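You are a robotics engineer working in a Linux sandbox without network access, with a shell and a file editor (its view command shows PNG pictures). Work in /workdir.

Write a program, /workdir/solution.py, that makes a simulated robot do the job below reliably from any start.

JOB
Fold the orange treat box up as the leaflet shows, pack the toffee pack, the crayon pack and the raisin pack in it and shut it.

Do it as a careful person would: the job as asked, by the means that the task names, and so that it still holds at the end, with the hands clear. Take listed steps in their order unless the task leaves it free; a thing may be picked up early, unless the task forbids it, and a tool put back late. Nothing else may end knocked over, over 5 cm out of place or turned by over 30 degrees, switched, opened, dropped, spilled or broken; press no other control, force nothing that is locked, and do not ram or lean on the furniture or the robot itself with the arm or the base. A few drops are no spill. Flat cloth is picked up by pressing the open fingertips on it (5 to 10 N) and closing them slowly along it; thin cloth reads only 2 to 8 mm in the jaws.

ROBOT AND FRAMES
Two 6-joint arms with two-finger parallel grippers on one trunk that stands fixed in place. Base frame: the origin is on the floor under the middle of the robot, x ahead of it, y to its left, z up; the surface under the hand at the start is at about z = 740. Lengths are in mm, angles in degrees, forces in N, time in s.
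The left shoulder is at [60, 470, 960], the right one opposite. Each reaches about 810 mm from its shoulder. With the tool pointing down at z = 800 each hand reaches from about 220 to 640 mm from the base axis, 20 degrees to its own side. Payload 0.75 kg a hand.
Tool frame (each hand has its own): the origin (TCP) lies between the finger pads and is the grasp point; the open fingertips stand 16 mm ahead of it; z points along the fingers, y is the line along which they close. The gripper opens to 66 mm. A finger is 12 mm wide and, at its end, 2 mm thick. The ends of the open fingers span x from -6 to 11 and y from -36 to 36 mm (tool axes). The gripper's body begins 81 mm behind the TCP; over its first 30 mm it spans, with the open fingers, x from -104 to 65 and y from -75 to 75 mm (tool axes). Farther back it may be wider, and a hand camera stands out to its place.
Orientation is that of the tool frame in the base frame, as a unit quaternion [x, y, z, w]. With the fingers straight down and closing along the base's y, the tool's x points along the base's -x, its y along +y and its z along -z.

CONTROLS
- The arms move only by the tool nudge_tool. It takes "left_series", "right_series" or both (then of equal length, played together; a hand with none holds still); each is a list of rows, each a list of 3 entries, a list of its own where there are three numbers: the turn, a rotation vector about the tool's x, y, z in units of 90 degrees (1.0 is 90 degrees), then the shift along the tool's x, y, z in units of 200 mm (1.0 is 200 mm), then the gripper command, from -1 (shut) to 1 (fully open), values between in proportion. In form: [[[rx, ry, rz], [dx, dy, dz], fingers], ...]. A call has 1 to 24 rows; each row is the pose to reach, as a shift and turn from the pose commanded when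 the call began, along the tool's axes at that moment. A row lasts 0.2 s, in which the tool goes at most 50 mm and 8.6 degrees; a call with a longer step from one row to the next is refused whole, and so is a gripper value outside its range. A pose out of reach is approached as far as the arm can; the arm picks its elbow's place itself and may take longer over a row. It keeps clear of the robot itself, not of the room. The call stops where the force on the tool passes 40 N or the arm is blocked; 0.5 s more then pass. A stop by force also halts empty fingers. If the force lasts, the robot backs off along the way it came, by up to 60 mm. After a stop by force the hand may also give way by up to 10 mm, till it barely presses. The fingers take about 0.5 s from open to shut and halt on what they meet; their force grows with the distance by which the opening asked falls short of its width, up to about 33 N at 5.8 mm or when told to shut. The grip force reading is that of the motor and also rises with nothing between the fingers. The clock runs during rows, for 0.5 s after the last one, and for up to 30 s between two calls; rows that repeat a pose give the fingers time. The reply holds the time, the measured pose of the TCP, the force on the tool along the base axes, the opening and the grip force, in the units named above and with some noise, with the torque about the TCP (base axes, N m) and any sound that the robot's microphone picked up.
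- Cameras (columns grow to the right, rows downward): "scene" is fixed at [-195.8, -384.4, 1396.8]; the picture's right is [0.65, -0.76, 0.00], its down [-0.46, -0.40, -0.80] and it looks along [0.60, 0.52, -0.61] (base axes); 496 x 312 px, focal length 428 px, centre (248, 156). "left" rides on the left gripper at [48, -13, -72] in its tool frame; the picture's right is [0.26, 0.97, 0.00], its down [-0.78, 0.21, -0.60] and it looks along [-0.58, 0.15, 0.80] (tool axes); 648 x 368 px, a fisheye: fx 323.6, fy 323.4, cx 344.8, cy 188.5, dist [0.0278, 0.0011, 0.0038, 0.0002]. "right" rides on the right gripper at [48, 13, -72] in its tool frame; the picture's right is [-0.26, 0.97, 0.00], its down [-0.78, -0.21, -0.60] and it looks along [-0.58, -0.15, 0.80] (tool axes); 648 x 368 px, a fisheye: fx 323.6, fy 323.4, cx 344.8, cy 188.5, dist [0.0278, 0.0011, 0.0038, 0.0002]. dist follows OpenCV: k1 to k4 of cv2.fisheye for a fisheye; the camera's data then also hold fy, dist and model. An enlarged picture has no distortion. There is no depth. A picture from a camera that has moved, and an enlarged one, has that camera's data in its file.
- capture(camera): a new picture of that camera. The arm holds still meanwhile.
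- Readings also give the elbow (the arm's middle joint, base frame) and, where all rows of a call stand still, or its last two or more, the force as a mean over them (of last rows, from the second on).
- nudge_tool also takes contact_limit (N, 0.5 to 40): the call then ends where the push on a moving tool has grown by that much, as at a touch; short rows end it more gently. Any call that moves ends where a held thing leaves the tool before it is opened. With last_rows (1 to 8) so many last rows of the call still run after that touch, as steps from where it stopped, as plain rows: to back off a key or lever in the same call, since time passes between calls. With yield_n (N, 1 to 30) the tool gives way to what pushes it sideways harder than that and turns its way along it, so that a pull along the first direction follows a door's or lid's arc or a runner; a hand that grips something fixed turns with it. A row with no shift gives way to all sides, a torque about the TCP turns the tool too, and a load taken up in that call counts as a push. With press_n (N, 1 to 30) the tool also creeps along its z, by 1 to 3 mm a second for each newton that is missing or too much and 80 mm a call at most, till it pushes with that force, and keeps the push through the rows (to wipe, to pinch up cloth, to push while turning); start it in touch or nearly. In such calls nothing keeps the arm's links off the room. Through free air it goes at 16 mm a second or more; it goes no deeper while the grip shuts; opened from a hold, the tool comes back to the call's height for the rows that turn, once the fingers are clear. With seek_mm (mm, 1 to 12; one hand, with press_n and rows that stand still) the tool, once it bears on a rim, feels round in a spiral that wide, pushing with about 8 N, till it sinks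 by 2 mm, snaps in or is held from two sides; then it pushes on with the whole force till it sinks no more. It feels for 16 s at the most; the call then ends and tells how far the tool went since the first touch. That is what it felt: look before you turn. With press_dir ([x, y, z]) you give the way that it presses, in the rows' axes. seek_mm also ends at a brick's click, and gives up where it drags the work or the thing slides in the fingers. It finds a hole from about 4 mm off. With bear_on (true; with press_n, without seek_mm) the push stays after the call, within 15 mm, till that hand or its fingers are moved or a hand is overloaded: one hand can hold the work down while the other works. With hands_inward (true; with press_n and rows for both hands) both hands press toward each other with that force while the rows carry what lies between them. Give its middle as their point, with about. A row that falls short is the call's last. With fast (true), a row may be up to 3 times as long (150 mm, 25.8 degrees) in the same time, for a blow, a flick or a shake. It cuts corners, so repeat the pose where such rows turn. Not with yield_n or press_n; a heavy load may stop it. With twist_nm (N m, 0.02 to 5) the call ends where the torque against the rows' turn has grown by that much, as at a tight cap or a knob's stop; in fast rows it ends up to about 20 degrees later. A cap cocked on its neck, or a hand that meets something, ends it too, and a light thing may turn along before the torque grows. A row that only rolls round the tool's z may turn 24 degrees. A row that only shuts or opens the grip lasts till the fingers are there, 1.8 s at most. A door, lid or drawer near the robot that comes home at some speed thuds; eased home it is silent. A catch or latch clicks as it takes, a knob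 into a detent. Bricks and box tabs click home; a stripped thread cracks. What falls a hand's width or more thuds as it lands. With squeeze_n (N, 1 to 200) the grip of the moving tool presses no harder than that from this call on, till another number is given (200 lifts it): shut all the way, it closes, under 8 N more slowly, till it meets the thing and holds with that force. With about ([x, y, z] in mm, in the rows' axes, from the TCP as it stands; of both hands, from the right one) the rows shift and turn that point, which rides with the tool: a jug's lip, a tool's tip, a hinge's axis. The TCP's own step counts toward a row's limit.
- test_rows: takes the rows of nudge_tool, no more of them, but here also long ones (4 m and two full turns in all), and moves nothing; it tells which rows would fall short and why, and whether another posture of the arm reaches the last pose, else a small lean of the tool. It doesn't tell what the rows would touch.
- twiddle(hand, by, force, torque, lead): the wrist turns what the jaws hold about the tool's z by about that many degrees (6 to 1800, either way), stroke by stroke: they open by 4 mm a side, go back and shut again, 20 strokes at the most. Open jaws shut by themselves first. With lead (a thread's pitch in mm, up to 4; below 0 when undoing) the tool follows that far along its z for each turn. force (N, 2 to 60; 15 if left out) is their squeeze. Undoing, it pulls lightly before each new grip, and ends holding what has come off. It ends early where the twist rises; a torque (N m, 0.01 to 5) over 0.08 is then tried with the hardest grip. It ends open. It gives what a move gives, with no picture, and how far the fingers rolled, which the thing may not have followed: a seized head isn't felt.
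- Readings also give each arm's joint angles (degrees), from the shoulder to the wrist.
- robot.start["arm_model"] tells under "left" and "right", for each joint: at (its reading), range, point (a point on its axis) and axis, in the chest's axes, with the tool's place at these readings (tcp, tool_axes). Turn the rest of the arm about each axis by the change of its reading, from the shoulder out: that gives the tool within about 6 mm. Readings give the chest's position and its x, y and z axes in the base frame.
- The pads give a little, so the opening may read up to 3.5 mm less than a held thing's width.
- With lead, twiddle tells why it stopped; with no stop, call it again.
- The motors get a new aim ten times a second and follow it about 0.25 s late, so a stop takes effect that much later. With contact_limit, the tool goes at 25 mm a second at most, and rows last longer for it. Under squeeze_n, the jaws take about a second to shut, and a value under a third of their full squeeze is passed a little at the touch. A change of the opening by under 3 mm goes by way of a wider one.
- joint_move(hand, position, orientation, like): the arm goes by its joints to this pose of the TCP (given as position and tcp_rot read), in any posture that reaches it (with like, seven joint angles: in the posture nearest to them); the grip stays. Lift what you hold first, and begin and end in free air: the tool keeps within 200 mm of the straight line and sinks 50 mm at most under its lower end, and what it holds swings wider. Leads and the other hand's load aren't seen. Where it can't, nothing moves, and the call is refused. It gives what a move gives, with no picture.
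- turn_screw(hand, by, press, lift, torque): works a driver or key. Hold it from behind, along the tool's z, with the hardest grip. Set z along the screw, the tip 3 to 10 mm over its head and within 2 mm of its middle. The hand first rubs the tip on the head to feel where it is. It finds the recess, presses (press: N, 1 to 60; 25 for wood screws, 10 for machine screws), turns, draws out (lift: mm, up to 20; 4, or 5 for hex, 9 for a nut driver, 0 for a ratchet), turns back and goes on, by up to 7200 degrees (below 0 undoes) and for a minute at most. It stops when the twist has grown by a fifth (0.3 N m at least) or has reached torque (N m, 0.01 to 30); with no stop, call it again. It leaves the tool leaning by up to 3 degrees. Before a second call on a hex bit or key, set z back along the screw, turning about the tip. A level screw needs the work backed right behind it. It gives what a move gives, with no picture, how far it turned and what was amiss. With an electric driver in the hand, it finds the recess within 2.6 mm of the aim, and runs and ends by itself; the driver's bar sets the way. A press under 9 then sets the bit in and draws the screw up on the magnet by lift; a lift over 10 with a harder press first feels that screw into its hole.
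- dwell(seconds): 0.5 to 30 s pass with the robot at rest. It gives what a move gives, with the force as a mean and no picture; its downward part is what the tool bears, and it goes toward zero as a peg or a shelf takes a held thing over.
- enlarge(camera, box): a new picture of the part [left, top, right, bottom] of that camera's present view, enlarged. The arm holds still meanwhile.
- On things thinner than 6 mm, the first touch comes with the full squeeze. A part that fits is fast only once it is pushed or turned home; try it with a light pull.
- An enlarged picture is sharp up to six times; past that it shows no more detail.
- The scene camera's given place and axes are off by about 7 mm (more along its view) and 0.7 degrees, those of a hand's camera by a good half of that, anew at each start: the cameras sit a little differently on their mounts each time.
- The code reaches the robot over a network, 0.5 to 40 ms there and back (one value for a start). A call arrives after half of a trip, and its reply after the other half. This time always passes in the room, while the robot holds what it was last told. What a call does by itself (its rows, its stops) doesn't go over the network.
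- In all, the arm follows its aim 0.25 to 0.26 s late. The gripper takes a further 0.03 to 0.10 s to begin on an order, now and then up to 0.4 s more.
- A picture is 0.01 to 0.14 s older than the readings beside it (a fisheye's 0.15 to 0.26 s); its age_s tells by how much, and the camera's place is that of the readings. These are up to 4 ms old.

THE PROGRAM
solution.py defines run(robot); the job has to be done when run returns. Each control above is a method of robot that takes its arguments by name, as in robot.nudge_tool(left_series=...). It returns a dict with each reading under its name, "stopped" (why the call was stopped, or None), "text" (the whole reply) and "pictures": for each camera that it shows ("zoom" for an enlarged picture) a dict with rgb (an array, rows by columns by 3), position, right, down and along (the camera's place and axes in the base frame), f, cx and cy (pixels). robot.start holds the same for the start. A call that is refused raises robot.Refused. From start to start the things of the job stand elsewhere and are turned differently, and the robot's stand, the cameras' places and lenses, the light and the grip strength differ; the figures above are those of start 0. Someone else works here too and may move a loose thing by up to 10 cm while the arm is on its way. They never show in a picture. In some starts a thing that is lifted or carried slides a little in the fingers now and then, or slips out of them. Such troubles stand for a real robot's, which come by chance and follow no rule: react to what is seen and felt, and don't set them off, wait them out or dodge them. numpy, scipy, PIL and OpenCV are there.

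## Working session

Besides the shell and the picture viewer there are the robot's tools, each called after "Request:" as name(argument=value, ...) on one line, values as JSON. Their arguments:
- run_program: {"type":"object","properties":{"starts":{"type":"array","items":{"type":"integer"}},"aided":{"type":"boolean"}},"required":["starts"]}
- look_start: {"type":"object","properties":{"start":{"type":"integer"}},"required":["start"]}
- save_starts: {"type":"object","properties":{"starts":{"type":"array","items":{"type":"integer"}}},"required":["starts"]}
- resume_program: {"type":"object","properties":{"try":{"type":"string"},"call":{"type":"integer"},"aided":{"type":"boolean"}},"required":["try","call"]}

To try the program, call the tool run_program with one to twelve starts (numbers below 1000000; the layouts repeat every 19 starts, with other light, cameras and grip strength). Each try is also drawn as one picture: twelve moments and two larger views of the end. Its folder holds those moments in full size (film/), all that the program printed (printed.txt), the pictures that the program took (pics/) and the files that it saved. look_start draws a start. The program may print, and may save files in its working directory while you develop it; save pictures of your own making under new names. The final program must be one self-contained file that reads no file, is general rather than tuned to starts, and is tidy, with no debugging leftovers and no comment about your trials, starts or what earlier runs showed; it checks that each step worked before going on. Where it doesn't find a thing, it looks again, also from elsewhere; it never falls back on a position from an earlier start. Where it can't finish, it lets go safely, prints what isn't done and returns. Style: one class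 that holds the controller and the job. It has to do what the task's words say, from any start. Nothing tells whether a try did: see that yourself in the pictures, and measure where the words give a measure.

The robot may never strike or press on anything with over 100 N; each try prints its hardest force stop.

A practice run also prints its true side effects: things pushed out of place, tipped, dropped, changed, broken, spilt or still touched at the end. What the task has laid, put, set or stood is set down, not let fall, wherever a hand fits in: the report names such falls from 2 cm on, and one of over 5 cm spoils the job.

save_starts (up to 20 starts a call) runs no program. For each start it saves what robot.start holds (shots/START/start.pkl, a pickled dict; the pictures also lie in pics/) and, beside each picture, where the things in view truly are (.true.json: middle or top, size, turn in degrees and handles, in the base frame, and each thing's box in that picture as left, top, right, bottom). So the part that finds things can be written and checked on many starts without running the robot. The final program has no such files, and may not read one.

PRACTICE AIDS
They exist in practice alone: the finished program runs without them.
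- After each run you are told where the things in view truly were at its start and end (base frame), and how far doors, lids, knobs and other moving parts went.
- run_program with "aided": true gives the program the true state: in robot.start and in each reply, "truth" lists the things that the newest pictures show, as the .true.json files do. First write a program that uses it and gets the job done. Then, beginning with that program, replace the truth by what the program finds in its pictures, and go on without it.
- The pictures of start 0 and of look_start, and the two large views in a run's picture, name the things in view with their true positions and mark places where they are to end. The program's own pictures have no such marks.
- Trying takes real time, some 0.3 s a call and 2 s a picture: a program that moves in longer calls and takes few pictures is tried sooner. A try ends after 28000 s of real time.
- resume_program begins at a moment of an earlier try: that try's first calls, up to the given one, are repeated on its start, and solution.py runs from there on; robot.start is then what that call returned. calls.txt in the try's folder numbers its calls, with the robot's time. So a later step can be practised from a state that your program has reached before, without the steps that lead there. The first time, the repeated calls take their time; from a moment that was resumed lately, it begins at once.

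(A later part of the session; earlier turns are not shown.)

```bash
cd /workdir; cat dev.py
```

```text
import pickle, os, copy
np.set_printoptions(precision=1, suppress=True, linewidth=200)
SHORT={'front wall':'F','back wall':'B','lid':'LID','tuck flap':'TK','left front ear':'lfe','right front ear':'rfe','left back ear':'lbe','right back ear':'rbe','left outer wall':'lo','left wall top':'lt','left inner wall':'li','right outer wall':'ro','right wall top':'rt','right inner wall':'ri','left lid wing':'lw','right lid wing':'rw'}
class Spy:
    def __init__(s, robot): s.r=robot; s.n=0; s.start=robot.start; s.Refused=robot.Refused; s.truth=robot.start.get('truth'); s.T={}; s.note(robot.start)
    def note(s,r):
        if r.get('truth'):
            s.truth=r['truth']
            for t in r['truth']: s.T[t['name']]=t
    def __getattr__(s,k):
        f=getattr(s.r,k)
        def g(**kw):
            r=f(**kw); s.n+=1; s.note(r)
            odd=[l for l in r['text'].split('\n') if not l.startswith(('t:','left_','right_','chest','taken','left joints allow','right joints allow','truth'))]
            if odd and k!='enlarge': print('   !',s.n,' | '.join(odd)[:200])
            return r
        return g
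class Dev(BoxPacker):
    def __init__(s, robot, state=None):
        spy=Spy(robot)
        if state:
            d=pickle.load(open(state,'rb')); spy.n=d.pop('n'); s.__dict__.update(d); s.robot=spy
            for a in s.arms.values(): a.__dict__.setdefault('extra',np.zeros(6))
            if type(robot).__name__=='Mock': robot.sync(s)
        else: super().__init__(spy)
    def mark(s,name):
        d={k:v for k,v in s.__dict__.items() if k!='robot'}; d['n']=s.robot.n; d.setdefault('scene',s.robot.start.get('pictures',{}).get('scene'))
        pickle.dump(d,open(name+'.pkl','wb')); print('MARK',name,'call',s.robot.n,'t',s.reply['t'])
    def true_box(s):
        b=s.robot.T['orange treat box']; s.origin=np.array([b['centre'][0],b['centre'][1],TABLE]); s.axes=turn(UP,b['yaw']+90)
    def cal5(s):
        s.arms['left'].offset=np.radians([-2.65,-0.68,0.64,6.6,0.58,-1.16]); s.arms['right'].offset=np.radians([.18,-.16,.23,.32,-.86,-2.93])
        s.arms['left'].mount=np.array([6.22,.09,-1.58,.003,-.005,0]); s.arms['right'].mount=np.array([-4.84,-4.71,9.6,.003,.002,0])
    def say(s,tag='',hands=HANDS):
        o='%d %s'%(s.robot.n,tag)
        for h in hands:
            p=s.to_box(s.pose(h)[0]); o+=' %s%s e%s'%(h[0].upper(),p,p-s.to_box(s.pose(h,True)[0]))
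        T={t['name']:t for t in s.robot.truth or []}
        b=T.get('orange treat box')
        if b: o+=' box%s %.0f t%s'%(s.to_box(b['centre']).round(),b['yaw']+90-np.degrees(np.arctan2(s.axes[1,0],s.axes[0,0])),b['tilt'])
        o+=' '+' '.join('%s=%.0f'%(v,T['orange treat box '+k]['now']) for k,v in SHORT.items() if 'orange treat box '+k in T and abs(T['orange treat box '+k]['now'])>2.5)
        for k,nm,e in (('back wall','back ear',1),('front wall','front ear',-1),('lid','lid wing',1)):
            if 'orange treat box '+k in T: continue
            for sd,sg in (('left',1),('right',-1)):
                t=T.get('orange treat box %s %s'%(sd,nm))
                if t:
                    a=np.array(t['axis'])@s.axes*sg*e; v=np.degrees(np.arctan2(a[2],a[0]*e))
                    if abs(v)>1.5: o+=' %s~%.0f'%(SHORT[k],v)
                    break
        print(o)
    def shot(s,r=150,at=(30,0,30)):
        p=getattr(s,'scene',None) or s.robot.start['pictures']['scene']
        s.scene=p; d=s.to_base(at)-p['position']; z=d@p['along']; u=p['cx']+p['f']*(d@p['right'])/z; v=p['cy']+p['f']*(d@p['down'])/z; w=p['f']*r/z
        s.robot.enlarge(camera='scene',box=[int(max(0,u-w*1.4)),int(max(0,v-w*.88)),int(min(496,u+w*1.4)),int(min(312,v+w*.88))])
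    def probe(s,h,tip,frame,n=24):
        a=s.arms[h]; p0,r0=forward(a,a.sent)[:2]; p=np.array(tip,float)-frame@TIP
        if type(s.robot.r).__name__=='Mock': return
        rows=[[(rotvec(r0.T@frame)*k/n/(np.pi/2)).tolist(),(r0.T@(p-p0)*k/n/200).tolist(),1] for k in range(1,n+1)]
        print('probe from',p0+r0@TIP,'to',tip,s.robot.r.test_rows(**{h+'_series':rows})['text'][:170].replace('\n',' ')); s.robot.n+=1
def fin(p,R,w=66):
    y=R[:,1]*np.sign(R[2,1]); return np.array(p,float)+y*w/2
MOCK=lambda c: type(c.robot.r).__name__=='Mock'
def pin(a,out,facing,tilt,w,g=None):
    R=attitude(facing,tilt,out); d=heading(out)*np.cos(np.radians(tilt))+UP*np.sin(np.radians(tilt))
    return (np.array(a,float)+d*w/2,R,w if g is None else g)
def rep(c,t,h): c.say(t+' F%s w%.1f'%(np.round(c.reply[h+'_wrist_force']).astype(int),c.reply[h+'_grip_width']),[h])
def pinch(c,h,xy,out,facing,push=12,sq=8,top=45):
    a=lambda z:(xy[0],xy[1],z); G=lambda *r,**k:c.go(**k,**{h:list(r)})
    G(pin(a(60),out,facing,-2.6,66),pin(a(10),out,facing,-2.6,66),step=30,exact=True)
    G(pin(a(3),out,facing,-2.6,66),step=3,hold=1); G(pin(a(3),out,facing,-2.6,60),step=3,hold=1)
    c.arms[h].push=-push*UP*(not MOCK(c)); G(pin(a(3.5),out,facing,-2.6,60),step=3)
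    c.options=dict(squeeze_n=sq); G(pin(a(3.5),out,facing,-2.6,57,40),step=6,hold=1); rep(c,'squeeze',h)
    G(*[pin(a(3.5+t/25),out,facing,t,57.5-t*t/420,36) for t in np.linspace(0,top,10)],step=12); rep(c,'tilted',h)
    c.arms[h].push=np.zeros(3); w=57.5-top*top/420
    G(pin(a(9),out,facing,top,w,36),pin(a(12),out,facing,top,66,66),step=6,hold=1)
    G(pin(a(60),out,facing,top*.6,66,66),step=20); rep(c,'away',h)
def arc(hinge,out,r,deg,off=0):
    a=np.radians(deg); u=heading(out)*np.cos(a)+UP*np.sin(a); n=heading(out)*np.sin(a)-UP*np.cos(a)
    return np.array(hinge,float)+u*r+n*off
def drag(c,h,goal,th,at=(0,20),force=10):
    G=lambda *r,**k:c.go(**k,**{h:list(r)}); A=attitude(0)
    G(((*at,60),A,66),((*at,10),),step=30,exact=True); G(((*at,4),),step=3,hold=1)
    c.arms[h].push=-force*UP*(not MOCK(c)); G(((*at,3),),step=3); rep(c,"pressed",h)
    p=c.to_box(c.pose(h)[0]); p[2]=3
    c.origin=np.array([*goal,TABLE]); c.axes=turn(UP,th)
    G((p,A),step=6,hold=1); rep(c,'dragged',h)
    c.arms[h].push=np.zeros(3); G((p+[0,0,4],),(p+[0,0,50],),step=10); rep(c,'up',h)
    if not MOCK(c): c.true_box()
def hold(c,h,xy,A,force=12,via=(),w=66):
    G=lambda *r,**k:c.go(**k,**{h:list(r)})
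    G(*via,((*xy,70),A,w),((*xy,11),),step=30,exact=True); G(((*xy,4),),step=3,hold=1); c.press(h,force)
def unhold(c,h,up=70):
    p=c.to_box(c.pose(h)[0]); c.go(step=15,**{h:[(p+[0,0,6],),(p+[0,0,up],)]})
def wallpath(P,out,lo,hi,r=37):
    return [(arc(P,out,48,a)-[0,0,12] if a<=70 else arc(P,out,r,a,3),) for a in list(np.arange(lo,hi,8))+[hi]]
def pinch2(c,h,edge,out,facing,push=15,sq=10,top=40):
    xy=np.array(edge)-heading(out)[:2]*61.5
    a=lambda z:(xy[0],xy[1],z); G=lambda *r,**k:c.go(**k,**{h:list(r)})
    G(pin(a(60),out,facing,-2.6,66),pin(a(10),out,facing,-2.6,66),step=30,exact=True)
    G(pin(a(3),out,facing,-2.6,66),step=3,hold=1); G(pin(a(3),out,facing,-2.6,57),step=2,hold=1); rep(c,'closed',h)
    c.arms[h].push=-push*UP*(not MOCK(c)); G(pin(a(3.5),out,facing,-2.6,57),step=3)
    c.options=dict(squeeze_n=sq); G(pin(a(3.5),out,facing,-2.6,55,40),step=6,hold=1); rep(c,'squeeze',h)
    w0=55 if MOCK(c) else c.reply[h+'_grip_width']
    G(*[pin(a(3.5+t/25),out,facing,t,w0-t*t/450,40) for t in np.linspace(0,top,10)],step=12,hold=3); rep(c,'tilted',h)
    c.arms[h].push=np.zeros(3); w=w0-top*top/450
    G(pin(a(8),out,facing,top,w,40),pin(a(10),out,facing,top,66,66),step=6,hold=1)
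    G(pin(a(60),out,facing,top*.6,66,66),step=20); rep(c,'away',h)
def fork(e,sg,phi,L=48,az=0,s0=25,u0=29,back=12,up=1):
    """tip point and frame for holding the ear of wall e on side sg."""
    p=np.radians(phi); Lr=np.radians(L); a=np.radians(az)
    h=np.array([e*np.cos(p),0,np.sin(p)]); n=np.array([-e*np.sin(p),0,np.cos(p)]); Y=np.array([0,sg,0.])
    d=(-Y*np.cos(a)+np.array([np.sin(a),0,0]))*np.sin(Lr)-UP*np.cos(Lr); b=np.arctan((d@n)/(d@Y))
    u=Y*np.cos(b)+n*np.sin(b); m=-Y*np.sin(b)+n*np.cos(b)
    x=np.cross(m,d)
    if x@h*up>0: x,m=-x,-m
    return np.array([e*51.5,sg*80,1.5])+s0*h+u0*u+d*back, np.c_[x,m,d]
def crank(c,e,top=170,h='left',dwell=0):
    fk=lambda a:fork(e,1,a,np.interp(a,(0,60,120,170),(45,38,38,45)),np.interp(a,(60,140),(0,-14*(e<0))),up=-1)
    p,A=fk(0)
    if e<0: c.go(step=30,left=[((20,130,130),)])
    c.go(step=30,left=[((p[0],125,100),A,16),((p[0],134,50),)])
    c.go(step=20,exact=True,left=[((p[0],134,16),)])
    c.go(step=4,hold=1,left=[(p+[0,17,3],),(p+[0,2,4],)]); rep(c,'in',h)
    c.options=dict(squeeze_n=200); c.go(step=5,hold=2,left=[(p+[0,0,2],A,0)]); rep(c,'grip',h)
    for lo,hi in ((10,60),(70,120),(130,top)):
        c.go(step=14,hold=1,left=[fk(a) for a in np.arange(lo,hi+1,5)]); rep(c,'to %d'%hi,h)
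    if dwell: c.take_reply(c.robot.dwell(seconds=dwell)); rep(c,'dwelt',h)
    c.go(step=14,hold=1,left=[fk(a) for a in range(140,79,-10)])
    p,A=fk(80); c.go(step=10,hold=3,left=[(p,A,30)])
    c.go(step=15,left=[(p+[0,4,10],),(p+[12*(e>0),22,70],),(p+[18*(e>0),28,110],)]); rep(c,'off',h)
def ang(c,k,d):
    t=c.robot.T.get('orange treat box '+{v:k for k,v in SHORT.items()}[k]); return d if MOCK(c) or not t else t['now']
def ear(c,e,sg,phi,top=170,r=33,s=11):
    h=HANDS[sg<0]; G=lambda *r,**k:c.go(**k,**{h:list(r)})
    A=attitude(*{(1,1):(178,44,-56),(-1,1):(167,41,-104),(1,-1):(-21,28,32),(-1,-1):(-38,24,94)}[e,sg])
    p=np.radians(phi); hh=np.array([e*np.cos(p),0,np.sin(p)]); n=np.array([-e*np.sin(p),0,np.cos(p)]); Y=np.array([0,sg,0.])
    def P(a,more=0):
        a=np.radians(a); u=Y*np.cos(a)+n*np.sin(a); o=Y*np.sin(a)-n*np.cos(a)
        q=np.array([e*51.5,sg*80,1.5])+s*hh+r*u+o*(1.5+5.5*abs(o@A[:,0])+2*abs(o@A[:,1])+more); q[2]=max(q[2],16); return q
    q=P(0,26); c.travel(h,(e*30,sg*155,110),A,0); G((q*[1,0,0]+[0,sg*160,50],),(q*[1,0,0]+[0,sg*145,20],),step=30,exact=True)
    G((q,),step=15)
    for lo,hi in ((0,90),(100,140),(150,top)):
        G(*[(P(a),) for a in range(lo,hi+1,10)],step=8,hold=1); rep(c,'ear %d'%hi,h)
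    G(*[(P(a),) for a in range(160,59,-20)],step=12); G((P(60)+[0,sg*25,50],),(P(60)+[0,sg*30,100],),step=20); rep(c,'off',h)

def roll1(c,sg,edge=16):
    h=HANDS[sg<0]; G=lambda *r,**k:c.go(**k,**{h:list(r)}); A=attitude(0,30,0); Y=np.array([0,sg,0.]); w=60
    def B(y,z): return (np.array([0,sg*(y-w/2),z]),A,w)
    c.travel(h,(0,sg*150,110),A,w)
    ze=1.5+51.5*np.sin(np.radians(edge)); G(B(200,50),B(200,max(ze-8,7)),step=20,exact=True)
    a0=np.degrees(np.arctan2(ze-1.5,106))
    def E(a,over): a=np.radians(a); return B(83.2+106*np.cos(a)-over,1.5+106*np.sin(a)-8)
    G(E(a0,0),E(a0,8),step=4,hold=1); rep(c,'touch',h)
    for lo,hi in ((12,30),(36,60),(66,90)):
        G(*[E(a,8-a/12) for a in range(lo,hi+1,6)],step=12,hold=1); rep(c,'lift %d'%hi,h)
def inner(sg,a1,a2,r,off=0):
    return on_panel({'left outer':a1,'left top':a2/2,'left inner':a2/2},'left inner',(0,139+r,-off))*[1,sg,1]
def roll2(c,sg):
    h=HANDS[sg<0]; G=lambda *r,**k:c.go(**k,**{h:list(r)}); Y=np.array([0,sg,0.]); w=60
    G(*[(inner(sg,90,a,np.interp(a,(0,90),(42,36)))-Y*(w/2+1)+UP*2.6*a/90,None,w) for a in range(10,91,10)],step=8,hold=1); rep(c,'over',h)
    p=inner(sg,90,90,36)+UP*2.6
    G(*[(p-Y*(v/2+1),None,v) for v in (45,30,15,0)],(p,None,0),step=8,hold=1); rep(c,'shut',h)
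    def S(a,r=34,b=86):
        p=inner(sg,90,a,r)+UP*2.6; ya=p[1]*sg+(1 if a<150 else 0); return (np.array([0,sg*(ya+b)/2,p[2]]),None,b-ya)
    G(*[(p+Y*v/2,None,v) for v in (12,24,36,48)],step=8,hold=1); rep(c,'open',h)
    for lo,hi in ((100,130),(140,160),(170,180)):
        G(*[S(a,b=np.interp(a,(90,120),(92,86))) for a in range(lo,hi+1,10)],step=6,hold=1); rep(c,'roll %d'%hi,h)
    G((S(180)[0],None,0),hold=3); rep(c,'squeezed',h)
    G((S(180)[0],None,40),hold=3); rep(c,'let go',h)
    G((S(180)[0]+[-40,0,70],),step=15); rep(c,'off',h)
def roll3(c,sg):
    h=HANDS[sg<0]; G=lambda *r,**k:c.go(**k,**{h:list(r)})
    def S(ya,z,yb=None):
        yb=ya+46 if yb is None else yb; return (np.array([0,sg*(ya+yb)/2,z+2.6]),None,yb-ya)
    G(S(0,82,60),step=10); G(S(30,105,90),S(90,115),S(170,105),step=20,hold=1); rep(c,'back',h)
    G(S(180,50),step=20); G(S(140,54),S(100,66),S(72,76),S(54,70,102),step=8,hold=1); rep(c,'up',h)
    G(S(46,58,100),S(44,42,98),step=6,hold=1); rep(c,'over',h)
    G(S(48,35,90),S(54,29,87),step=6,hold=1); rep(c,'roll',h)
    G(S(62,24,86),step=6,hold=1); rep(c,'roll',h)
    G(S(73,21,86),step=5,hold=1); rep(c,'roll',h)
    p=S(75,21,85)[0]
    G((p,None,0),hold=3); rep(c,'squeezed',h); c.mark('squeezed')
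    G((p,None,40),hold=3); rep(c,'let go',h)
def wallin(c,e,top=88):
    h='left'; G=lambda *r,**k:c.go(**k,**{h:list(r)})
    A=attitude(170,42,-100); c.travel(h,(e*60,160,110),A,0)
    x=lambda a:e*(51.5+36/np.tan(np.radians(a))+7.5)
    G(((e*(120 if e>0 else 92),150,60),),((e*(120 if e>0 else 92),90,40),),step=25)
    G(((x(60),62,36),),((x(top),62,36),),step=8,hold=1); rep(c,'wall in',h)
    G(((e*80,75,40),),((e*(115 if e>0 else 85),130,70),),((e*(115 if e>0 else 85),160,110),),step=20); rep(c,'off',h)
def roll4(c,sg):
    h=HANDS[sg<0]; G=lambda *r,**k:c.go(**k,**{h:list(r)}); Y=np.array([0,sg,0.])
    def Bp(y,z): return (np.array([0,sg*(y-30),z+2.6]),None,60)
    G(Bp(70,88),Bp(56,74),Bp(50,58),step=8,hold=1); rep(c,'over',h)
    G(Bp(56,74),Bp(75,90),Bp(110,112),step=12)
    def S(ya,z,yb=None):
        yb=ya+46 if yb is None else yb; return (np.array([0,sg*(ya+yb)/2,z+2.6]),None,yb-ya)
    G(S(80,118),S(160,112),step=20,hold=1); rep(c,'back',h)
    G(S(165,66),step=20); G(S(128,76),S(100,86),S(74,86),step=8,hold=1); rep(c,'up',h)
    G(S(60,74,108),S(54,58,104),step=6,hold=1); rep(c,'over',h)
    G(S(53,42,100),step=6,hold=1); rep(c,'roll',h)
    G(S(56,31,92),step=6,hold=1); rep(c,'roll',h)
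    G(S(64,23,87),step=6,hold=1); rep(c,'roll',h)
    G(S(73,21,86),step=5,hold=1); rep(c,'roll',h)
    p=S(75,21,85)[0]
    G((p,None,0),hold=3); rep(c,'squeezed',h); c.mark('squeezed')
    G((p,None,40),hold=3); rep(c,'let go',h)
def wallin2(c,e,sg,top=88):
    h=HANDS[sg<0]; G=lambda *r,**k:c.go(**k,**{h:list(r)})
    if e>0:
        c.travel(h,(80,sg*165,130),attitude(0,38,-sg*85),0); x=lambda a:51.5+95/np.tan(np.radians(a))+7.5
        G(((125,sg*150,100),),((125,sg*88,90),),step=25); G(((x(top),sg*88,95),),step=10,hold=1); rep(c,'wall in',h)
        G(((100,sg*100,95),),((100,sg*150,120),),step=20)
    else:
        c.travel(h,(-70,sg*110,110),attitude(0,20,-sg*70),0); x=lambda a:-(51.5+36/np.tan(np.radians(a))+7.5)
        G(((-92,sg*70,70),),((-92,sg*62,36),),step=25); G(((x(top),sg*62,36),),step=8,hold=1); rep(c,'wall in',h)
        G(((-85,sg*62,40),),((-85,sg*90,110),),step=20)
    rep(c,'off',h)
def lift(c,sg):
    h=HANDS[sg<0]; G=lambda *r,**k:c.go(**k,**{h:list(r)}); A=attitude(0,30,0); w=60
    def B(y,z): return (np.array([0,sg*(y-w/2),z]),A,w)
    c.travel(h,(0,sg*150,110),A,w)
    A=attitude(0,30,0); A=turn((1,0,0),-sg*6)@A
    B=lambda y,z:(np.array([0,sg*y,z])+A[:,1]*np.sign(A[1,1])*(-sg*w/2),A,w)
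    G(B(198,50),B(198,10),step=20,exact=True); G(B(198,3.5),step=3,hold=1); rep(c,'down',h)
    G(B(190,3.5),B(180,3.5),step=3,hold=1); rep(c,'touch',h)
    def E(a,over): a=np.radians(a); return B(83.2+107*np.cos(a)-over,max(3.5,1.5+107*np.sin(a)-min(8,a*40)))
< truncated lines 230-364 >
...5),A),((-15,y/2,105),A),step=20); A=turn((1,0,0),tilt)@A
    q=np.array([4,y,12+w/2*abs(np.sin(np.radians(tilt)))]); G((q-A[:,2]*55+[12,0,0],A),step=15,exact=True); G((q,),step=6,hold=1); rep(c,'set',h)
    c.options=dict(squeeze_n=200); G((q,None,w+5),step=20,hold=2); G((q-A[:,2]*55+[12,0,0],),((-20,y/3,105),attitude(0,28,0)),step=15); rep(c,'off',h)
    t=c.robot.T[name]; print(name,c.to_box(t['centre']),t['yaw'],t['tilt'])
def tuck(c,top=100):
    h='left'; G=lambda *r,**k:c.go(**k,**{h:list(r)}); T=lambda a:tuckpose(1,a,np.interp(a,(0,60),(30,18)))
    p,A=T(0); c.travel(h,p-A[:,2]*60+[0,0,20],A,30); G((p-A[:,2]*45,),step=20,exact=True); G((p,),step=8,hold=1)
    G((p,None,0),hold=3); rep(c,'gripped',h)
    G(*[T(a) for a in range(5,top+1,5)],step=14,hold=3); rep(c,'rolled',h)
    G(*[T(a) for a in range(top-10,49,-10)],step=14); p,A=T(50); G((p,A,26),step=30,hold=2); G((p-A[:,2]*50,),step=15); rep(c,'off',h)
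def wing(c,sg,top=110,keep=False):
    h=HANDS[sg<0]; G=lambda *r,**k:c.go(**k,**{h:list(r)}); T=lambda a:wingpose(sg,a,np.interp(a,(0,35,70,100),(15,15,30,45)),-1)
    p,A=T(0); c.travel(h,p-A[:,2]*70+[0,sg*10,10],A,30); G((p-A[:,2]*45,),step=20,exact=True); G((p,),step=8,hold=1)
    G((p,None,0),hold=3); rep(c,'gripped',h)
    G(*[T(a) for a in range(5,top+1,5)],step=14,hold=3); rep(c,'rolled',h)
    if keep: return G(*[T(a) for a in range(top-5,94,-5)],step=14)
    G(*[T(a) for a in range(top-10,54,-10)],step=14); p,A=T(55); G((p,A,26),step=30,hold=2); G((p-A[:,2]*50+[0,sg*10,0],),step=15); rep(c,'off',h)
def holdfront(c,sg,push=8):
    h=HANDS[sg<0]; G=lambda *r,**k:c.go(**k,**{h:list(r)}); A=attitude(sg*90,42,-sg*90); p=np.array([-55,sg*22,34])
    c.travel(h,p+[0,sg*50,75],A,30); G((p+[0,sg*20,35],),step=20,exact=True); G((p,),step=10)
    c.options=dict(squeeze_n=200); G((p,None,0),hold=3); c.arms[h].push=-push*UP*(not MOCK(c)); G((p,None,0)); rep(c,'holding',h)
def letfront(c,sg):
    h=HANDS[sg<0]; G=lambda *r,**k:c.go(**k,**{h:list(r)})
    c.arms[h].push=0*UP; p=c.to_box(c.pose(h)[0]); G((p,None,0)); G((p,None,26),step=20,hold=2); G((p+[0,sg*20,40],),(p+[0,sg*90,80],),step=15)

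def lidframe(phi,back=84):
    p=np.radians(phi); b=np.radians(back)
    return np.array([51.5+49*np.cos(b),0,1.5+49*np.sin(b)]),np.array([-np.sin(p),0,np.cos(p)]),np.array([-np.cos(p),0,-np.sin(p)])
def wingtip(sg,th,phi,off=0,l=66,u0=30):
    H,h,n=lidframe(phi); t=np.radians(th); Y=np.array([0,sg,0.]); o=Y*np.sin(t)-n*np.cos(t)
    return H+72*Y+l*h+u0*(Y*np.cos(t)+n*np.sin(t))+o*(3+5*abs(o[0])+off)
def both(c,t): c.say(t+' F%s%s'%(np.round(c.reply['left_wrist_force']).astype(int),np.round(c.reply['right_wrist_force']).astype(int)))
def swing(c):
    S={'left':1,'right':-1}
    for h,sg in S.items(): c.travel(h,wingtip(sg,60,-6,50)+[0,0,20],attitude(0,45,-sg*90),0)
    def GO(L,**k): c.go(**{h:[(wingtip(sg,*a),) for a in L] for h,sg in S.items()},**k)
    def push(f,phi,d=0):
        H,hh,n=lidframe(phi)
        for h,sg in S.items(): c.arms[h].push=c.axes@(np.array([0,-sg*f,0])+d*(n-hh*.7))*(not MOCK(c))
    GO([(60,-6,12)],step=15,exact=True)
    push(1,0); GO([(60,-6,0)],step=5); push(2.5,0); GO([(75,-6)],step=5); push(4,0); GO([(95,-6)],step=5,hold=1); both(c,'in')
    c.insist(HANDS); both(c,'insisted')
    for lo,hi in ((0,10),(15,25),(30,40),(45,55)):
        push(4,hi,1.5); GO([(95,p) for p in range(lo,hi+1,5)],step=5,hold=1); both(c,'phi %d'%hi); c.insist(HANDS,1); both(c,'  ins')
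    for h in S: c.arms[h].push=0*UP; c.arms[h].extra=np.zeros(6)
    GO([(90,55,15)],step=10); GO([(90,50,50)],step=15,hold=1); both(c,'off')
def clear(o,A): return 1.5+5.5*abs(o@A[:,0])+2*abs(o@A[:,1])
def wt(sg,th,A,phi=-6,l=58,u0=30,off=0):
    H,h,n=lidframe(phi); t=np.radians(th); Y=np.array([0,sg,0.]); o=Y*np.sin(t)-n*np.cos(t)
    return H+72*Y+l*h+u0*(Y*np.cos(t)+n*np.sin(t))+o*(clear(o,A)+off)
def wingpush(c,sg,top=175):
    h=HANDS[sg<0]; G=lambda *r,**k:c.go(**k,**{h:list(r)})
    def T(a,off=0):
        s=np.clip((a-40)/130,0,1); A=attitude(sg*(10+10*s),62,-sg*(100-26*s)); return wt(sg,a,A,off=off),A
    p,A=T(0,16); c.travel(h,p+[0,sg*50,25],A,0); G((p,),step=20,exact=True)
    for lo,hi in ((0,40),(50,90),(100,140),(150,top)):
        G(*[T(a) for a in list(range(lo,hi,10))+[hi]],step=8,hold=1); rep(c,'wing %d'%hi,h)
    c.insist([h],2); rep(c,'insisted',h); c.arms[h].extra=np.zeros(6)
    G(*[T(a) for a in range(160,69,-15)],step=12); G((T(70)[0]+[0,sg*60,30],),step=20); rep(c,'off',h)
def lidtip(phi,A,y,l=82,off=0):
    H,h,n=lidframe(phi); return H+[0,y,0]+l*h-n*(clear(n,A)+off)
def tucktip(phi,th,A,y,u0=22,off=0):
    H,h,n=lidframe(phi); t=np.radians(th); o=h*np.sin(t)-n*np.cos(t)
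    return H+[0,y,0]+100*h+u0*(h*np.cos(t)+n*np.sin(t))+o*(clear(o,A)+off)

def swing2(c,sg,end=56):
    h,o=HANDS[sg<0],HANDS[sg>0]; B=attitude(0,50,sg*90)
    c.travel(o,wt(-sg,60,B,off=12)+[0,-sg*50,25],B,0); c.go(step=15,exact=True,**{o:[(wt(-sg,60,B,off=12),)]})
    c.options=dict(squeeze_n=14); c.arms[h].push=-4*UP*(not MOCK(c))
    def GO(L,**k): c.go(**{h:[wingpose(sg,95,np.interp(p,(-6,56),(42,10)),-1,psi=p) for t,p in L],o:[(wt(-sg,t,B,p,l=62,u0=28),) for t,p in L]},**k)
    GO([(t,-6) for t in (60,75,90,100)],step=8,hold=1); both(c,'in'); c.insist([o],1); both(c,'insisted')
    for lo,hi in ((0,10),(15,25),(30,40),(44,end)):
        GO([(100,p) for p in list(range(lo,hi,4))+[hi]],step=8,hold=1); both(c,'phi %d'%hi)
    c.arms[o].extra=np.zeros(6); c.arms[h].push=0*UP; c.mark('down')
    p=wt(-sg,100,B,end,l=62,u0=28); A=attitude(0,35,sg*90); L=lambda **k:(lidtip(end,A,-sg*35,**k),A)
    c.go(step=15,exact=True,**{o:[(p+[0,-sg*25,8],),(p+[0,-sg*30,60],),L(off=20)]}); c.go(step=5,hold=1,**{o:[L(off=-1)]}); both(c,'on lid')
    p,A=wingpose(sg,92,10,-1,psi=end); c.options=dict(squeeze_n=200); c.go(step=20,hold=2,**{h:[(p,A,12)]}); both(c,'open')
    c.go(step=10,hold=1,**{h:[(p+[-40,0,3],),(p+[-42,sg*45,6],),(p+[-40,sg*60,50],attitude(0,52,0),0)]}); both(c,'off')
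def shut(c):
    A=attitude(0,35,-90); B=attitude(0,52,8); L=lambda p,**k:(lidtip(p,A,35,**k),A); R=lambda p,t,**k:(tucktip(p,t,B,-15,**k),B)
    c.go(step=20,exact=True,right=[(R(56,25,off=25)[0]+[-10,-70,0],B,0),R(56,25,off=15,u0=28)])
    for lo,hi in ((30,60),(70,90),(100,112)):
        c.go(step=8,hold=1,right=[R(56,t,u0=27) for t in list(range(lo,hi,10))+[hi]]); both(c,'tuck %d'%hi)
    c.insist(['right'],2); both(c,'insisted'); c.mark('tucked')
    for lo,hi in ((58,61),(64,70),(73,79)):
        c.go(step=8,hold=1,left=[L(p) for p in range(lo,hi+1,3)],right=[R(p,112,u0=np.interp(p,(56,64,79),(27,24,8))) for p in range(lo,hi+1,3)]); both(c,'phi %d'%hi)
    c.arms['right'].extra=np.zeros(6); c.go(step=12,hold=1,right=[((-75,-15,75),),((-75,-70,110),)]); both(c,'away')
    c.go(step=8,hold=1,left=[L(p) for p in range(82,94,3)]); both(c,'home'); c.press('left',10); both(c,'pressed'); c.mark('home')
    c.go(step=10,hold=3,left=[L(90,off=8),L(90,off=60)]); both(c,'off'); c.take_reply(c.robot.dwell(seconds=10)); both(c,'later')
FACE=-90
def ridge(phi,th,sa=30,sb=24,y=0,gap=0):
    face=FACE
    H,h,n=lidframe(phi,87); t=np.radians(th); u=h*np.cos(t)+n*np.sin(t); o=h*np.sin(t)-n*np.cos(t)
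    a=H+(100-sa)*h-1.5*n; b=H+100*h+sb*u+1.5*o; d=unit(a-b); a=a+d*gap; b=b-d*gap
    return (a+b)/2+[0,y,0],turn((0,1,0),np.degrees(np.arctan2(-d[2],d[0])))@attitude(face),np.linalg.norm(a-b)
def shut2(c,h='left',phi0=45,top=110):
    G=lambda *r,**k:c.go(**k,**{h:list(r)})
    p,A,w=ridge(phi0,40,gap=3); c.travel(h,p+[0,0,50],A,w); G((p+[0,0,15],),step=20,exact=True)
    G(ridge(phi0+3,45),step=5,hold=1); rep(c,'on',h)
    for f,t in ((55,60),(56,80),(57,95),(58,top)):
        G(ridge(f,t),step=5,hold=1); rep(c,'fold %d %d'%(f,t),h)
    c.mark('tucked')
    for f in (64,70,76):
        G(ridge(f,top-(f-58)/3),step=5,hold=1); rep(c,'down %d'%f,h)
    A=turn((0,1,0),-38)@attitude(FACE); d=A[:,1]*np.sign(A[0,1])
    def P(f,off=0):
        H,hh,n=lidframe(f,87); return (H+72*hh-(1.5+off)*n-d*30,A,60)
    G(P(76),step=6,hold=1); rep(c,'opened',h)
    G(P(84),P(92),step=5,hold=1); rep(c,'home',h); G(P(92,-5),step=5,hold=3); rep(c,'pressed',h); c.mark('home')
    G(P(90,5),P(90,70),step=10,hold=3); rep(c,'off',h); c.take_reply(c.robot.dwell(seconds=10)); rep(c,'later',h)
def backstop(c,lean=2,force=10):
    h='left'; G=lambda *r,**k:c.go(**k,**{h:list(r)}); A=attitude(0,lean,180); x=53+7+50*np.tan(np.radians(13-lean))
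    c.travel(h,(x+15,100,90),A,60); G(((x+15,0,75),),step=20); G(((x+12,0,60),),((x+10,0,12),),step=20,exact=True); G(((x,0,9),),step=4,hold=1); G(((x,0,1),),step=3,hold=1); c.press(h,force); rep(c,'backstop',h)
def shut3(c,phi0=55,th0=44,u0=26):
    h='right'; G=lambda *r,**k:c.go(**k,**{h:list(r)})
    def T(f,t,off=0):
        A=attitude(90,np.interp(f+t,(100,165),(36,50)),0); H,hh,n=lidframe(f,89); a=np.radians(t); o=hh*np.sin(a)-n*np.cos(a)
        return H+100*hh+u0*(hh*np.cos(a)+n*np.sin(a))+o*(2.5+off),A,0,o
    p,A,_,o=T(phi0,th0,25); c.travel(h,p+[-10,-60,15],A,0); G(T(phi0,th0,12)[:3],step=15,exact=True)
    G(T(phi0,th0+5)[:3],step=4,hold=1); both(c,'on')
    for f,t in ((54,55),(55,68),(55,80),(56,94),(58,108),(63,110),(69,108),(76,104)):
        p,A,w,o=T(f,t); c.arms[h].push=-c.axes@o*(0.003*(t-35)/(u0/1000))*1.0*(not MOCK(c))
        G((p,A,w),step=4,hold=1); both(c,'%d %d'%(f,t))
    c.mark('entered'); c.arms[h].push=0*UP; c.arms[h].extra=np.zeros(6)
    G(T(75,104,6)[:3],(T(75,104,14)[0]+[0,0,30],attitude(90,35,0)),step=6,hold=2); both(c,'let go')
    p=c.to_box(c.pose('left')[0]); c.go(step=15,left=[(p+[4,0,6],),(p+[10,0,70],),(p+[0,150,110],)]); both(c,'left off')
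    A=attitude(90,15,0); P=lambda f,off=0:(lidtip(f,A,0,l=88,off=off),A)
    G((P(70,15)[0]+[-25,0,0],),P(72,12),step=12,exact=True); G(P(78),P(86),P(93),step=4,hold=1); both(c,'home'); c.press(h,10); both(c,'pressed'); c.mark('home')
    G(P(90,8),P(90,70),step=10,hold=3); both(c,'off'); c.take_reply(c.robot.dwell(seconds=10)); both(c,'later')
def tk(f,t,A,y=0,off=0,u0=24,back=88):
    H,hh,n=lidframe(f,back); a=np.radians(t); o=hh*np.sin(a)-n*np.cos(a)
    return H+[0,y,0]+100*hh+u0*(hh*np.cos(a)+n*np.sin(a))+o*(clear(o,A)+off),A,0
def swing3(c,end=56):
    sg=1; h,o='left','right'; B=attitude(0,50,90)
    c.travel(o,wt(-1,60,B,off=12)+[0,-50,25],B,0); c.go(step=15,exact=True,right=[(wt(-1,60,B,off=12),)])
    c.options=dict(squeeze_n=14); c.arms[h].push=-4*UP*(not MOCK(c))
    def GO(L,**k): c.go(left=[wingpose(1,95,np.interp(p,(-6,56),(42,10)),-1,psi=p) for t,p in L],right=[(wt(-1,t,B,p,l=62,u0=28),) for t,p in L],**k)
    c.arms[o].push=c.axes@[0,1.5,0]*(not MOCK(c))
    GO([(t,-6) for t in (60,75,90,100)],step=8,hold=1); both(c,'in'); c.insist([o],1); both(c,'insisted')
    for lo,hi in ((0,25),(30,end)):
        GO([(100,p) for p in list(range(lo,hi,4))+[hi]],step=8,hold=1); both(c,'phi %d'%hi)
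    c.arms[o].extra=np.zeros(6); c.arms[h].push=0*UP; c.arms[o].push=0*UP; c.mark('down')
    p=wt(-1,100,B,end,l=62,u0=28); A=attitude(90,42,90)
    c.go(step=15,exact=True,right=[(p+[0,-25,8],),(p+[0,-35,70],),tk(end,15,A,-25,15)]); c.go(step=5,hold=1,right=[tk(end,22,A,-25)]); both(c,'on tuck')
    p,W=wingpose(1,92,10,-1,psi=end); c.options=dict(squeeze_n=200); c.go(step=20,hold=2,left=[(p,W,12)]); both(c,'open')
    c.go(step=10,hold=1,left=[(p+[-40,0,3],),(p+[-42,45,6],),(p+[-30,100,60],attitude(0,30,0))],right=[tk(end,t,A,-25) for t in (25,30,35,40,45)]); both(c,'off')
    c.go(step=10,hold=1,left=[((40,180,140),attitude(0,5,0),60)],right=[tk(end,45,attitude(90,18,45),-25),tk(end,45,attitude(90,36,0),-25)]); both(c,'turned')
def shut4(c,y=-15):
    h='right'; G=lambda *r,**k:c.go(**k,**{h:list(r)})
    T=lambda f,t,off=0:tk(f,t,attitude(90,np.interp(f+t,(100,165),(36,50)),0),y,off,back=90)
    for f,t in ((55,55),(55,68),(55,80),(56,94),(58,108),(63,110),(69,108),(77,106)):
        a=np.radians(f+t); c.arms[h].push=-c.axes@[np.cos(a),0,np.sin(a)]*(0.003*(t-35)/.024)*(not MOCK(c))
        G(T(f,t),step=4,hold=1); both(c,'%d %d'%(f,t))
    c.mark('entered'); c.arms[h].push=0*UP
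    G(T(75,104,6),(T(75,104,14)[0]+[0,0,30],attitude(90,35,0)),step=6,hold=2); both(c,'let go')
    p=c.to_box(c.pose('left')[0]); c.go(step=15,left=[(p+[4,0,6],),(p+[10,0,70],),(p+[0,150,110],)]); both(c,'left off')
    A=attitude(90,15,0); P=lambda f,off=0:(lidtip(f,A,0,l=85,off=off),A)
    G((P(70,15)[0]+[-25,0,0],),P(72,12),step=12,exact=True); G(P(78),P(86),P(93),step=4,hold=1); both(c,'home'); c.press(h,10); both(c,'pressed'); c.mark('home')
    G(P(90,8),P(90,70),step=10,hold=3); both(c,'off'); c.take_reply(c.robot.dwell(seconds=10)); both(c,'later')
def wing2(c,sg,top=148,dwell=4):
    h=HANDS[sg<0]; G=lambda *r,**k:c.go(**k,**{h:list(r)}); T=lambda a:wingpose(sg,a,np.interp(a,(0,50,110,150),(15,15,28,25)),-1,l=62,u0=29)
    p,A=T(0); c.travel(h,p-A[:,2]*70+[0,sg*10,10],A,30); G((p-A[:,2]*45,),step=20,exact=True); G((p,),step=8,hold=1)
    G((p,None,0),hold=3); rep(c,'gripped',h)
    G(*[T(a) for a in range(5,121,5)],step=14,hold=1); rep(c,'rolled',h)
    G(*[T(a) for a in list(range(125,top,5))+[top]],step=14,hold=2); both(c,'rolled'); c.take_reply(c.robot.dwell(seconds=dwell))
    G(*[T(a) for a in range(top-10,79,-10)],step=14); p,A=T(78); G((p,A,26),step=30,hold=2); G((p-A[:,2]*50+[0,sg*10,0],),step=15); rep(c,'off',h)
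def slide(c,h,xy):
    p=c.to_box(c.pose(h,True)[0]); A=c.axes.T@c.pose(h,True)[1]; push=c.arms[h].push; c.arms[h].push=0*UP
    c.origin=np.array([*xy,TABLE]); c.axes=np.eye(3); c.go(step=8,hold=1,**{h:[(p,A)]}); c.arms[h].push=push; c.go(**{h:[(p,A)]}); rep(c,'slid',h)
def tuck2(c,leave,top=102):
    h='left'; G=lambda *r,**k:c.go(**k,**{h:list(r)}); T=lambda a:tuckpose(1,a,np.interp(a,(0,60,100),(30,18,14)),y=55)
    p,A=T(0); c.travel(h,p-A[:,2]*60+[0,0,20],A,30); G((p-A[:,2]*45,),step=20,exact=True); G((p,),step=8,hold=1)
    G((p,None,0),hold=3); rep(c,'gripped',h)
    G(*[T(a) for a in range(5,top+1,5)],step=14,hold=3); rep(c,'rolled',h)
    S=lambda f,t:tuckpose(1,t,np.interp(f,(-6,35,62),(14,5,-6)),y=55,psi=f,back=np.interp(f,(-6,20),(84,87)))
    G(S(-6,85),S(0,80),step=10); leave(); rep(c,'alone',h); c.mark('tuck'); c.arms[h].push=-3*UP*(not MOCK(c))
    for lo,hi in ((4,20),(24,40),(44,64)):
        G(*[S(f,np.interp(f,(0,62),(80,62))) for f in range(lo,hi+1,4)],step=8,hold=1); rep(c,'phi %d'%hi,h)
    c.arms[h].push=0*UP; G(*[S(f,56) for f in (58,52,46,42)],step=8,hold=1); rep(c,'back',h)
    p,A=S(42,54); o=A[:,1]*np.sign(A[2,1]); G((p+o*6,A,16),(p+o*14,A,34),step=8,hold=2); rep(c,'open',h); G((p+o*14+[0,38,0],),(p+[0,60,80],),step=12); rep(c,'off',h)
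def down(c,f0,t0,y=-15):
    h='right'; G=lambda *r,**k:c.go(**k,**{h:list(r)}); T=lambda f,t,off=0:tk(f,t,attitude(90,np.interp(f+t,(80,100),(24,36)),0),y,off,u0=22)
    p,A,_=T(f0,t0,14); c.travel(h,p+[0,-70,15],A,0); G((p,),step=15,exact=True)
    G(*[T(f,t0+4) for f in np.linspace(f0,55,6)],step=5,hold=1); both(c,'down')
```

```bash
cd /workdir; sed -n 228,366p dev.py
```

```text
    G(B(190,3.5),B(180,3.5),step=3,hold=1); rep(c,'touch',h)
    def E(a,over): a=np.radians(a); return B(83.2+107*np.cos(a)-over,max(3.5,1.5+107*np.sin(a)-min(8,a*40)))
    for lo,hi in ((3,12),(15,30),(36,60),(66,90)):
        G(*[E(a,10-a/9) for a in range(lo,hi+1,3)],step=12,hold=1); rep(c,'lift %d'%hi,h)
def over(c,sg):
    h=HANDS[sg<0]; G=lambda *r,**k:c.go(**k,**{h:list(r)}); A=attitude(0,30,0)
    def Bp(y,z): return (np.array([0,sg*(y-30),z+2.6]),A,60)
    G(Bp(84,84),Bp(70,76),step=8,hold=1); rep(c,'over',h)
    G(Bp(58,64),Bp(53,52),step=8,hold=1); rep(c,'over',h)
    G(Bp(56,70),Bp(75,90),Bp(110,112),step=12)
    G(Bp(140,118),Bp(215,112),step=20,hold=1); rep(c,'back',h)
def roll5(c,sg):
    h=HANDS[sg<0]; G=lambda *r,**k:c.go(**k,**{h:list(r)})
    def S(ya,z,yb=None):
        yb=ya+46 if yb is None else yb; return (np.array([0,sg*(ya+yb)/2,z+2.6]),attitude(0,30,0),yb-ya)
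    G(S(165,100),S(165,62),step=20); G(S(135,70),S(105,80),S(76,80),step=8,hold=1); rep(c,'up',h)
    G(S(58,70,108),S(50,56,104),step=6,hold=1); rep(c,'over',h)
    G(S(48,40,98),step=6,hold=1); rep(c,'roll',h)
    G(S(52,28,90),step=6,hold=1); rep(c,'roll',h)
    G(S(62,20,87),step=6,hold=1); rep(c,'roll',h)
    G(S(73,17,86),step=5,hold=1); rep(c,'roll',h)
    p=S(75,17,85)[0]
    G((p,None,0),hold=3); rep(c,'squeezed',h); c.mark('squeezed')
    G((p,None,40),hold=3); rep(c,'let go',h)
def roll6(c,sg):
    h=HANDS[sg<0]; G=lambda *r,**k:c.go(**k,**{h:list(r)})
    def S(ya,z,yb=None):
        yb=ya+46 if yb is None else yb; return (np.array([0,sg*(ya+yb)/2,z+2.6]),attitude(0,30,0),yb-ya)
    def P(f,th): c.arms[h].push=c.axes@np.array([0,-sg*np.cos(np.radians(th)),-np.sin(np.radians(th))])*f*(not MOCK(c))
    G(S(165,100),S(165,62),step=20); G(S(135,70),S(105,80),S(76,80),step=8)
    P(4,70); G(S(58,70,108),S(48,56,104),step=6,hold=1); rep(c,'over',h)
    P(5,105); G(S(45,42,104),step=6,hold=1); rep(c,'roll',h)
    P(5,120); G(S(47,32,102),step=6,hold=1); rep(c,'roll',h); c.mark('half')
    G(S(50,29,90),step=6,hold=1); rep(c,'roll',h)
    P(3,90); G(S(58,22,86),step=6,hold=1); rep(c,'roll',h)
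    G(S(66,18,86),step=6,hold=1); rep(c,'roll',h)
    G(S(73,17,86),step=5,hold=1); rep(c,'roll',h)
    p=S(75,17,85)[0]
    G((p,None,0),hold=3); rep(c,'squeezed',h); c.mark('squeezed'); P(0,0)
    G((p,None,40),hold=3); rep(c,'let go',h)

def earpress(c,sg,f=12):
    h=HANDS[sg<0]; G=lambda *r,**k:c.go(**k,**{h:list(r)}); A=attitude(-sg*90,60,-sg*90)
    c.travel(h,(0,sg*120,110),A,42); G(((0,sg*68,62),),step=20,exact=True); G(((0,sg*68,49),),step=4,hold=1); rep(c,'on ears',h)
    c.arms[h].push=-f*UP*(not MOCK(c)); G(((0,sg*68,46),None,38),((0,sg*68,38),None,12),step=1.5,hold=2); rep(c,'pressed',h)
def lift2(c,sg):
    h=HANDS[sg<0]; G=lambda *r,**k:c.go(**k,**{h:list(r)}); w=60; A=attitude(0,30,0)
    B=lambda y,z:(np.array([0,sg*(y-w/2),z+2.6]),A,w)
    G(B(200,60),B(200,6),step=20,exact=True); G(B(181,6),step=4,hold=1); rep(c,'touch',h)
    def E(a,over,below): a=np.radians(a); return B(83.2+105*np.cos(a)-over,1.5+105*np.sin(a)-below)
    for lo,hi in ((12,30),(33,60),(63,90)):
        G(*[E(a,np.interp(a,(12,40,90),(7,10,2)),np.interp(a,(12,40,90),(15,15,22))) for a in range(lo,hi+1,3)],step=12,hold=1); rep(c,'lift %d'%hi,h)

def roll7(c,sg):
    h=HANDS[sg<0]; G=lambda *r,**k:c.go(**k,**{h:list(r)}); o=HANDS[sg>0]
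    def S(ya,z,yb=None):
        yb=ya+46 if yb is None else yb; return (np.array([0,sg*(ya+yb)/2,z+2.6]),attitude(0,30,0),yb-ya)
    G(S(165,100),S(165,62),step=20); G(S(135,70),S(105,80),S(76,80),step=8)
    G(S(56,68,108),S(46,54,104),step=6,hold=1); rep(c,'over',h)
    G(S(46,38,104),S(52,27,100),step=6,hold=1); rep(c,'roll',h); c.mark('half')
    G(S(58,22,88),step=6,hold=1); rep(c,'roll',h); rep(c,'other',o)
    p=S(75,19,85)[0]
    G((p,None,0),step=20,hold=4); rep(c,'squeezed',h); rep(c,'other',o); c.mark('squeezed')
    G((p,None,40),step=20,hold=3); rep(c,'let go',h)
def roll8(c,sg):
    h=HANDS[sg<0]; G=lambda *r,**k:c.go(**k,**{h:list(r)}); o=HANDS[sg>0]
    def S(ya,z,yb=None):
        yb=ya+46 if yb is None else yb; return (np.array([0,sg*(ya+yb)/2,z+2.6]),attitude(0,30,0),yb-ya)
    G(S(165,100),S(165,54),step=20); G(S(135,56),S(110,68),S(88,73),S(72,70),step=8,hold=1); rep(c,'up',h)
    G(S(62,60),S(58,50),step=6,hold=1); rep(c,'over',h)
    G(S(58,38,104),step=6,hold=1); rep(c,'roll',h)
    G(S(59,26,100),step=6,hold=1); rep(c,'roll',h); c.mark('half')
    G(S(61,20,88),step=6,hold=1); rep(c,'roll',h)
    p=S(75,17,85)[0]
    G((p,None,0),step=20,hold=4); rep(c,'squeezed',h); c.mark('squeezed')
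    G((p,None,40),step=20,hold=3); rep(c,'let go',h)
def lift1(c,sg):
    h=HANDS[sg<0]; G=lambda *r,**k:c.go(**k,**{h:list(r)}); A=attitude(0,30,0); w=60
    c.travel(h,(0,sg*150,110),A,w)
    A=turn((1,0,0),-sg*6)@A
    B=lambda y,z:(np.array([0,sg*y,z])+A[:,1]*np.sign(A[1,1])*(-sg*w/2),A,w)
    G(B(198,50),B(198,10),step=20,exact=True); G(B(198,3.5),step=3,hold=1)
    G(B(190,3.5),B(180,3.5),step=3,hold=1); rep(c,'touch',h)
    def E(a,over): a=np.radians(a); return B(83.2+107*np.cos(a)-over,max(3.5,1.5+107*np.sin(a)-min(8,a*40)))
    G(*[E(a,10+a/5) for a in range(3,31,3)],step=12,hold=1); rep(c,'lift',h)
    G(B(205,50),step=12,hold=1); rep(c,'back',h)
def side(c,sg,mk='',leave=None):
    h=HANDS[sg<0]; G=lambda *r,**k:c.go(**k,**{h:list(r)}); A0=attitude(0,30,0)
    def S(ya,z,w=0,tilt=0):
        lean=np.interp(tilt,(10,18),(30,0)); A=turn((1,0,0),-sg*tilt)@attitude(0,lean,0); return (np.array([0,sg*ya,z+5.2*np.sin(np.radians(lean))])+A[:,1]*np.sign(A[1,1])*sg*w/2,A,w)
    c.travel(h,(0,sg*170,110),S(0,0,0,18)[1],0)
    G(S(200,50,0,18),S(200,8,0,18),step=20,exact=True); G(S(200,1,0,18),step=3,hold=1)
    G(S(192,1,0,18),S(182,1,0,18),step=3,hold=1); rep(c,'touch',h)
    def E(a,over,below,*k): a=np.radians(a); return S(85.2+107*np.cos(a)-over,1.5+107*np.sin(a)-below,*k)
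    G(*[E(a,10+a/5,min(10,a*.9),0,18) for a in range(3,31,3)],step=12,hold=1); rep(c,'lift',h)
    G(S(205,45,0,18),S(203,5,0,18),step=12,hold=1); rep(c,'back',h)
    G(S(183,5,0,18),step=4,hold=1); rep(c,'touch',h)
    for lo,hi in ((12,30),(33,60),(63,87)):
        G(*[E(a,np.interp(a,(12,40,90),(9,12,4)),np.interp(a,(12,40,90),(16,17,24)),np.interp(a,(60,87),(0,46)),np.interp(a,(30,60,87),(18,15,10))) for a in range(lo,hi+1,3)],step=12,hold=1); rep(c,'lift %d'%hi,h)
    c.mark(mk+'up'); side2(c,sg,mk,leave)
def side2(c,sg,mk='',leave=None):
    h=HANDS[sg<0]; G=lambda *r,**k:c.go(**k,**{h:list(r)}); A0=attitude(0,30,0)
    def S(ya,z,w=0,tilt=0):
        lean=np.interp(tilt,(10,18),(30,0)); A=turn((1,0,0),-sg*tilt)@attitude(0,lean,0); return (np.array([0,sg*ya,z+5.2*np.sin(np.radians(lean))])+A[:,1]*np.sign(A[1,1])*sg*w/2,A,w)
    G(S(72,72,46,10),S(62,60,46,10),S(58,50,46,10),step=6,hold=1); rep(c,'over',h)
    G(S(58,36,42,10),step=6,hold=1); rep(c,'roll',h)
    if leave: leave(); rep(c,'left alone',h)
    G(S(59,26,36),step=6,hold=1); rep(c,'roll',h)
    G(S(60,11,30),step=6,hold=1); rep(c,'roll',h)
    G((S(75,11,10)[0],None,0),step=20,hold=5); rep(c,'squeezed',h)
    c.options=dict(squeeze_n=20); c.arms[h].push=-15*UP*(not MOCK(c)); G((S(75,5,10)[0],None,0),step=3,hold=3); rep(c,'down',h); c.arms[h].push=0*UP
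    G((S(75,14,10)[0],None,0),step=10); c.options=dict(squeeze_n=200); G((S(75,14,10)[0],None,30),step=20,hold=2); rep(c,'let go',h)
    G((S(75,90,10)[0],),step=15); c.mark(mk+'rolled')
def wingpose(sg,th,lam,up=1,psi=-6,l=62,u0=27,tilt=0,back=84):
    p=np.radians(psi); t=np.radians(th); L=np.radians(lam); b=np.radians(back)
    h=np.array([-np.sin(p),0,np.cos(p)]); n=np.array([-np.cos(p),0,-np.sin(p)]); Y=np.array([0,sg,0.])
    u=Y*np.cos(t)+n*np.sin(t); d=-(h*np.cos(L)+u*np.sin(L)); x=up*(h*np.sin(L)-u*np.cos(L))
    A=np.c_[x,np.cross(d,x),d]
    return np.array([51.5+49*np.cos(b),sg*72,1.5+49*np.sin(b)])+l*h+u0*u, turn(u,sg*tilt)@A
def tuckpose(sg,th,lam,up=-1,psi=-6,y=52,u0=22,back=84):
    p=np.radians(psi); t=np.radians(th); L=np.radians(lam); b=np.radians(back)
    h=np.array([-np.sin(p),0,np.cos(p)]); n=np.array([-np.cos(p),0,-np.sin(p)]); Y=np.array([0,sg,0.])
    u=h*np.cos(t)+n*np.sin(t); d=-(Y*np.cos(L)+u*np.sin(L)); x=up*(Y*np.sin(L)-u*np.cos(L))
    return np.array([51.5+49*np.cos(b),0,1.5+49*np.sin(b)])+100*h+y*Y+u0*u, np.c_[x,np.cross(d,x),d]
def holdwall(c,sg,push=8,x=0):
    h=HANDS[sg<0]; G=lambda *r,**k:c.go(**k,**{h:list(r)}); A=attitude(0,30,0)
    c.travel(h,(x-20,sg*85,110),A,28); G(((x-8,sg*80,70),),step=20,exact=True); G(((x,sg*80,28),),step=10)
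    c.options=dict(squeeze_n=20); G(((x,sg*80,28),None,0),hold=3); c.arms[h].push=-push*UP*(not MOCK(c)); G(((x,sg*80,28),None,0)); rep(c,'holding',h)
def letwall(c,sg):
    h=HANDS[sg<0]; G=lambda *r,**k:c.go(**k,**{h:list(r)})
    c.arms[h].push=0*UP; p=c.to_box(c.pose(h)[0]); G((p,None,0)); c.options=dict(squeeze_n=200); G((p,None,26),step=20,hold=2); G((p+[-15,0,45],),(p+[-20,sg*50,90],),step=15)
def pack(c,name,y,tilt):
    h='right'; G=lambda *r,**k:c.go(**k,**{h:list(r)}); t=c.robot.T[name]; p=c.to_box(t['centre']); p[2]=9; w=t['size'][0]
    A=c.axes.T@attitude(t['yaw']+90,28,t['yaw']+90)
    c.travel(h,(-20,-215,110),attitude(0,28,0),60); c.travel(h,(p[0],min(p[1],-215),100),A,60); G((p+[0,0,45],),(p+[0,0,25],),step=20,exact=True); G((p,),step=6,hold=1)
    c.options=dict(squeeze_n=15); G((p,None,0),hold=3); rep(c,'gripped',h)
    G((p+[0,0,30],),((p[0],min(p[1],-215),90),),step=15); A=attitude(0,28,0); G(((-20,-200,105),A),((-15,y/2,105),A),step=20); A=turn((1,0,0),tilt)@A
    q=np.array([4,y,12+w/2*abs(np.sin(np.radians(tilt)))]); G((q-A[:,2]*55+[12,0,0],A),step=15,exact=True); G((q,),step=6,hold=1); rep(c,'set',h)
    c.options=dict(squeeze_n=200); G((q,None,w+5),step=20,hold=2); G((q-A[:,2]*55+[12,0,0],),((-20,y/3,105),attitude(0,28,0)),step=15); rep(c,'off',h)
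```

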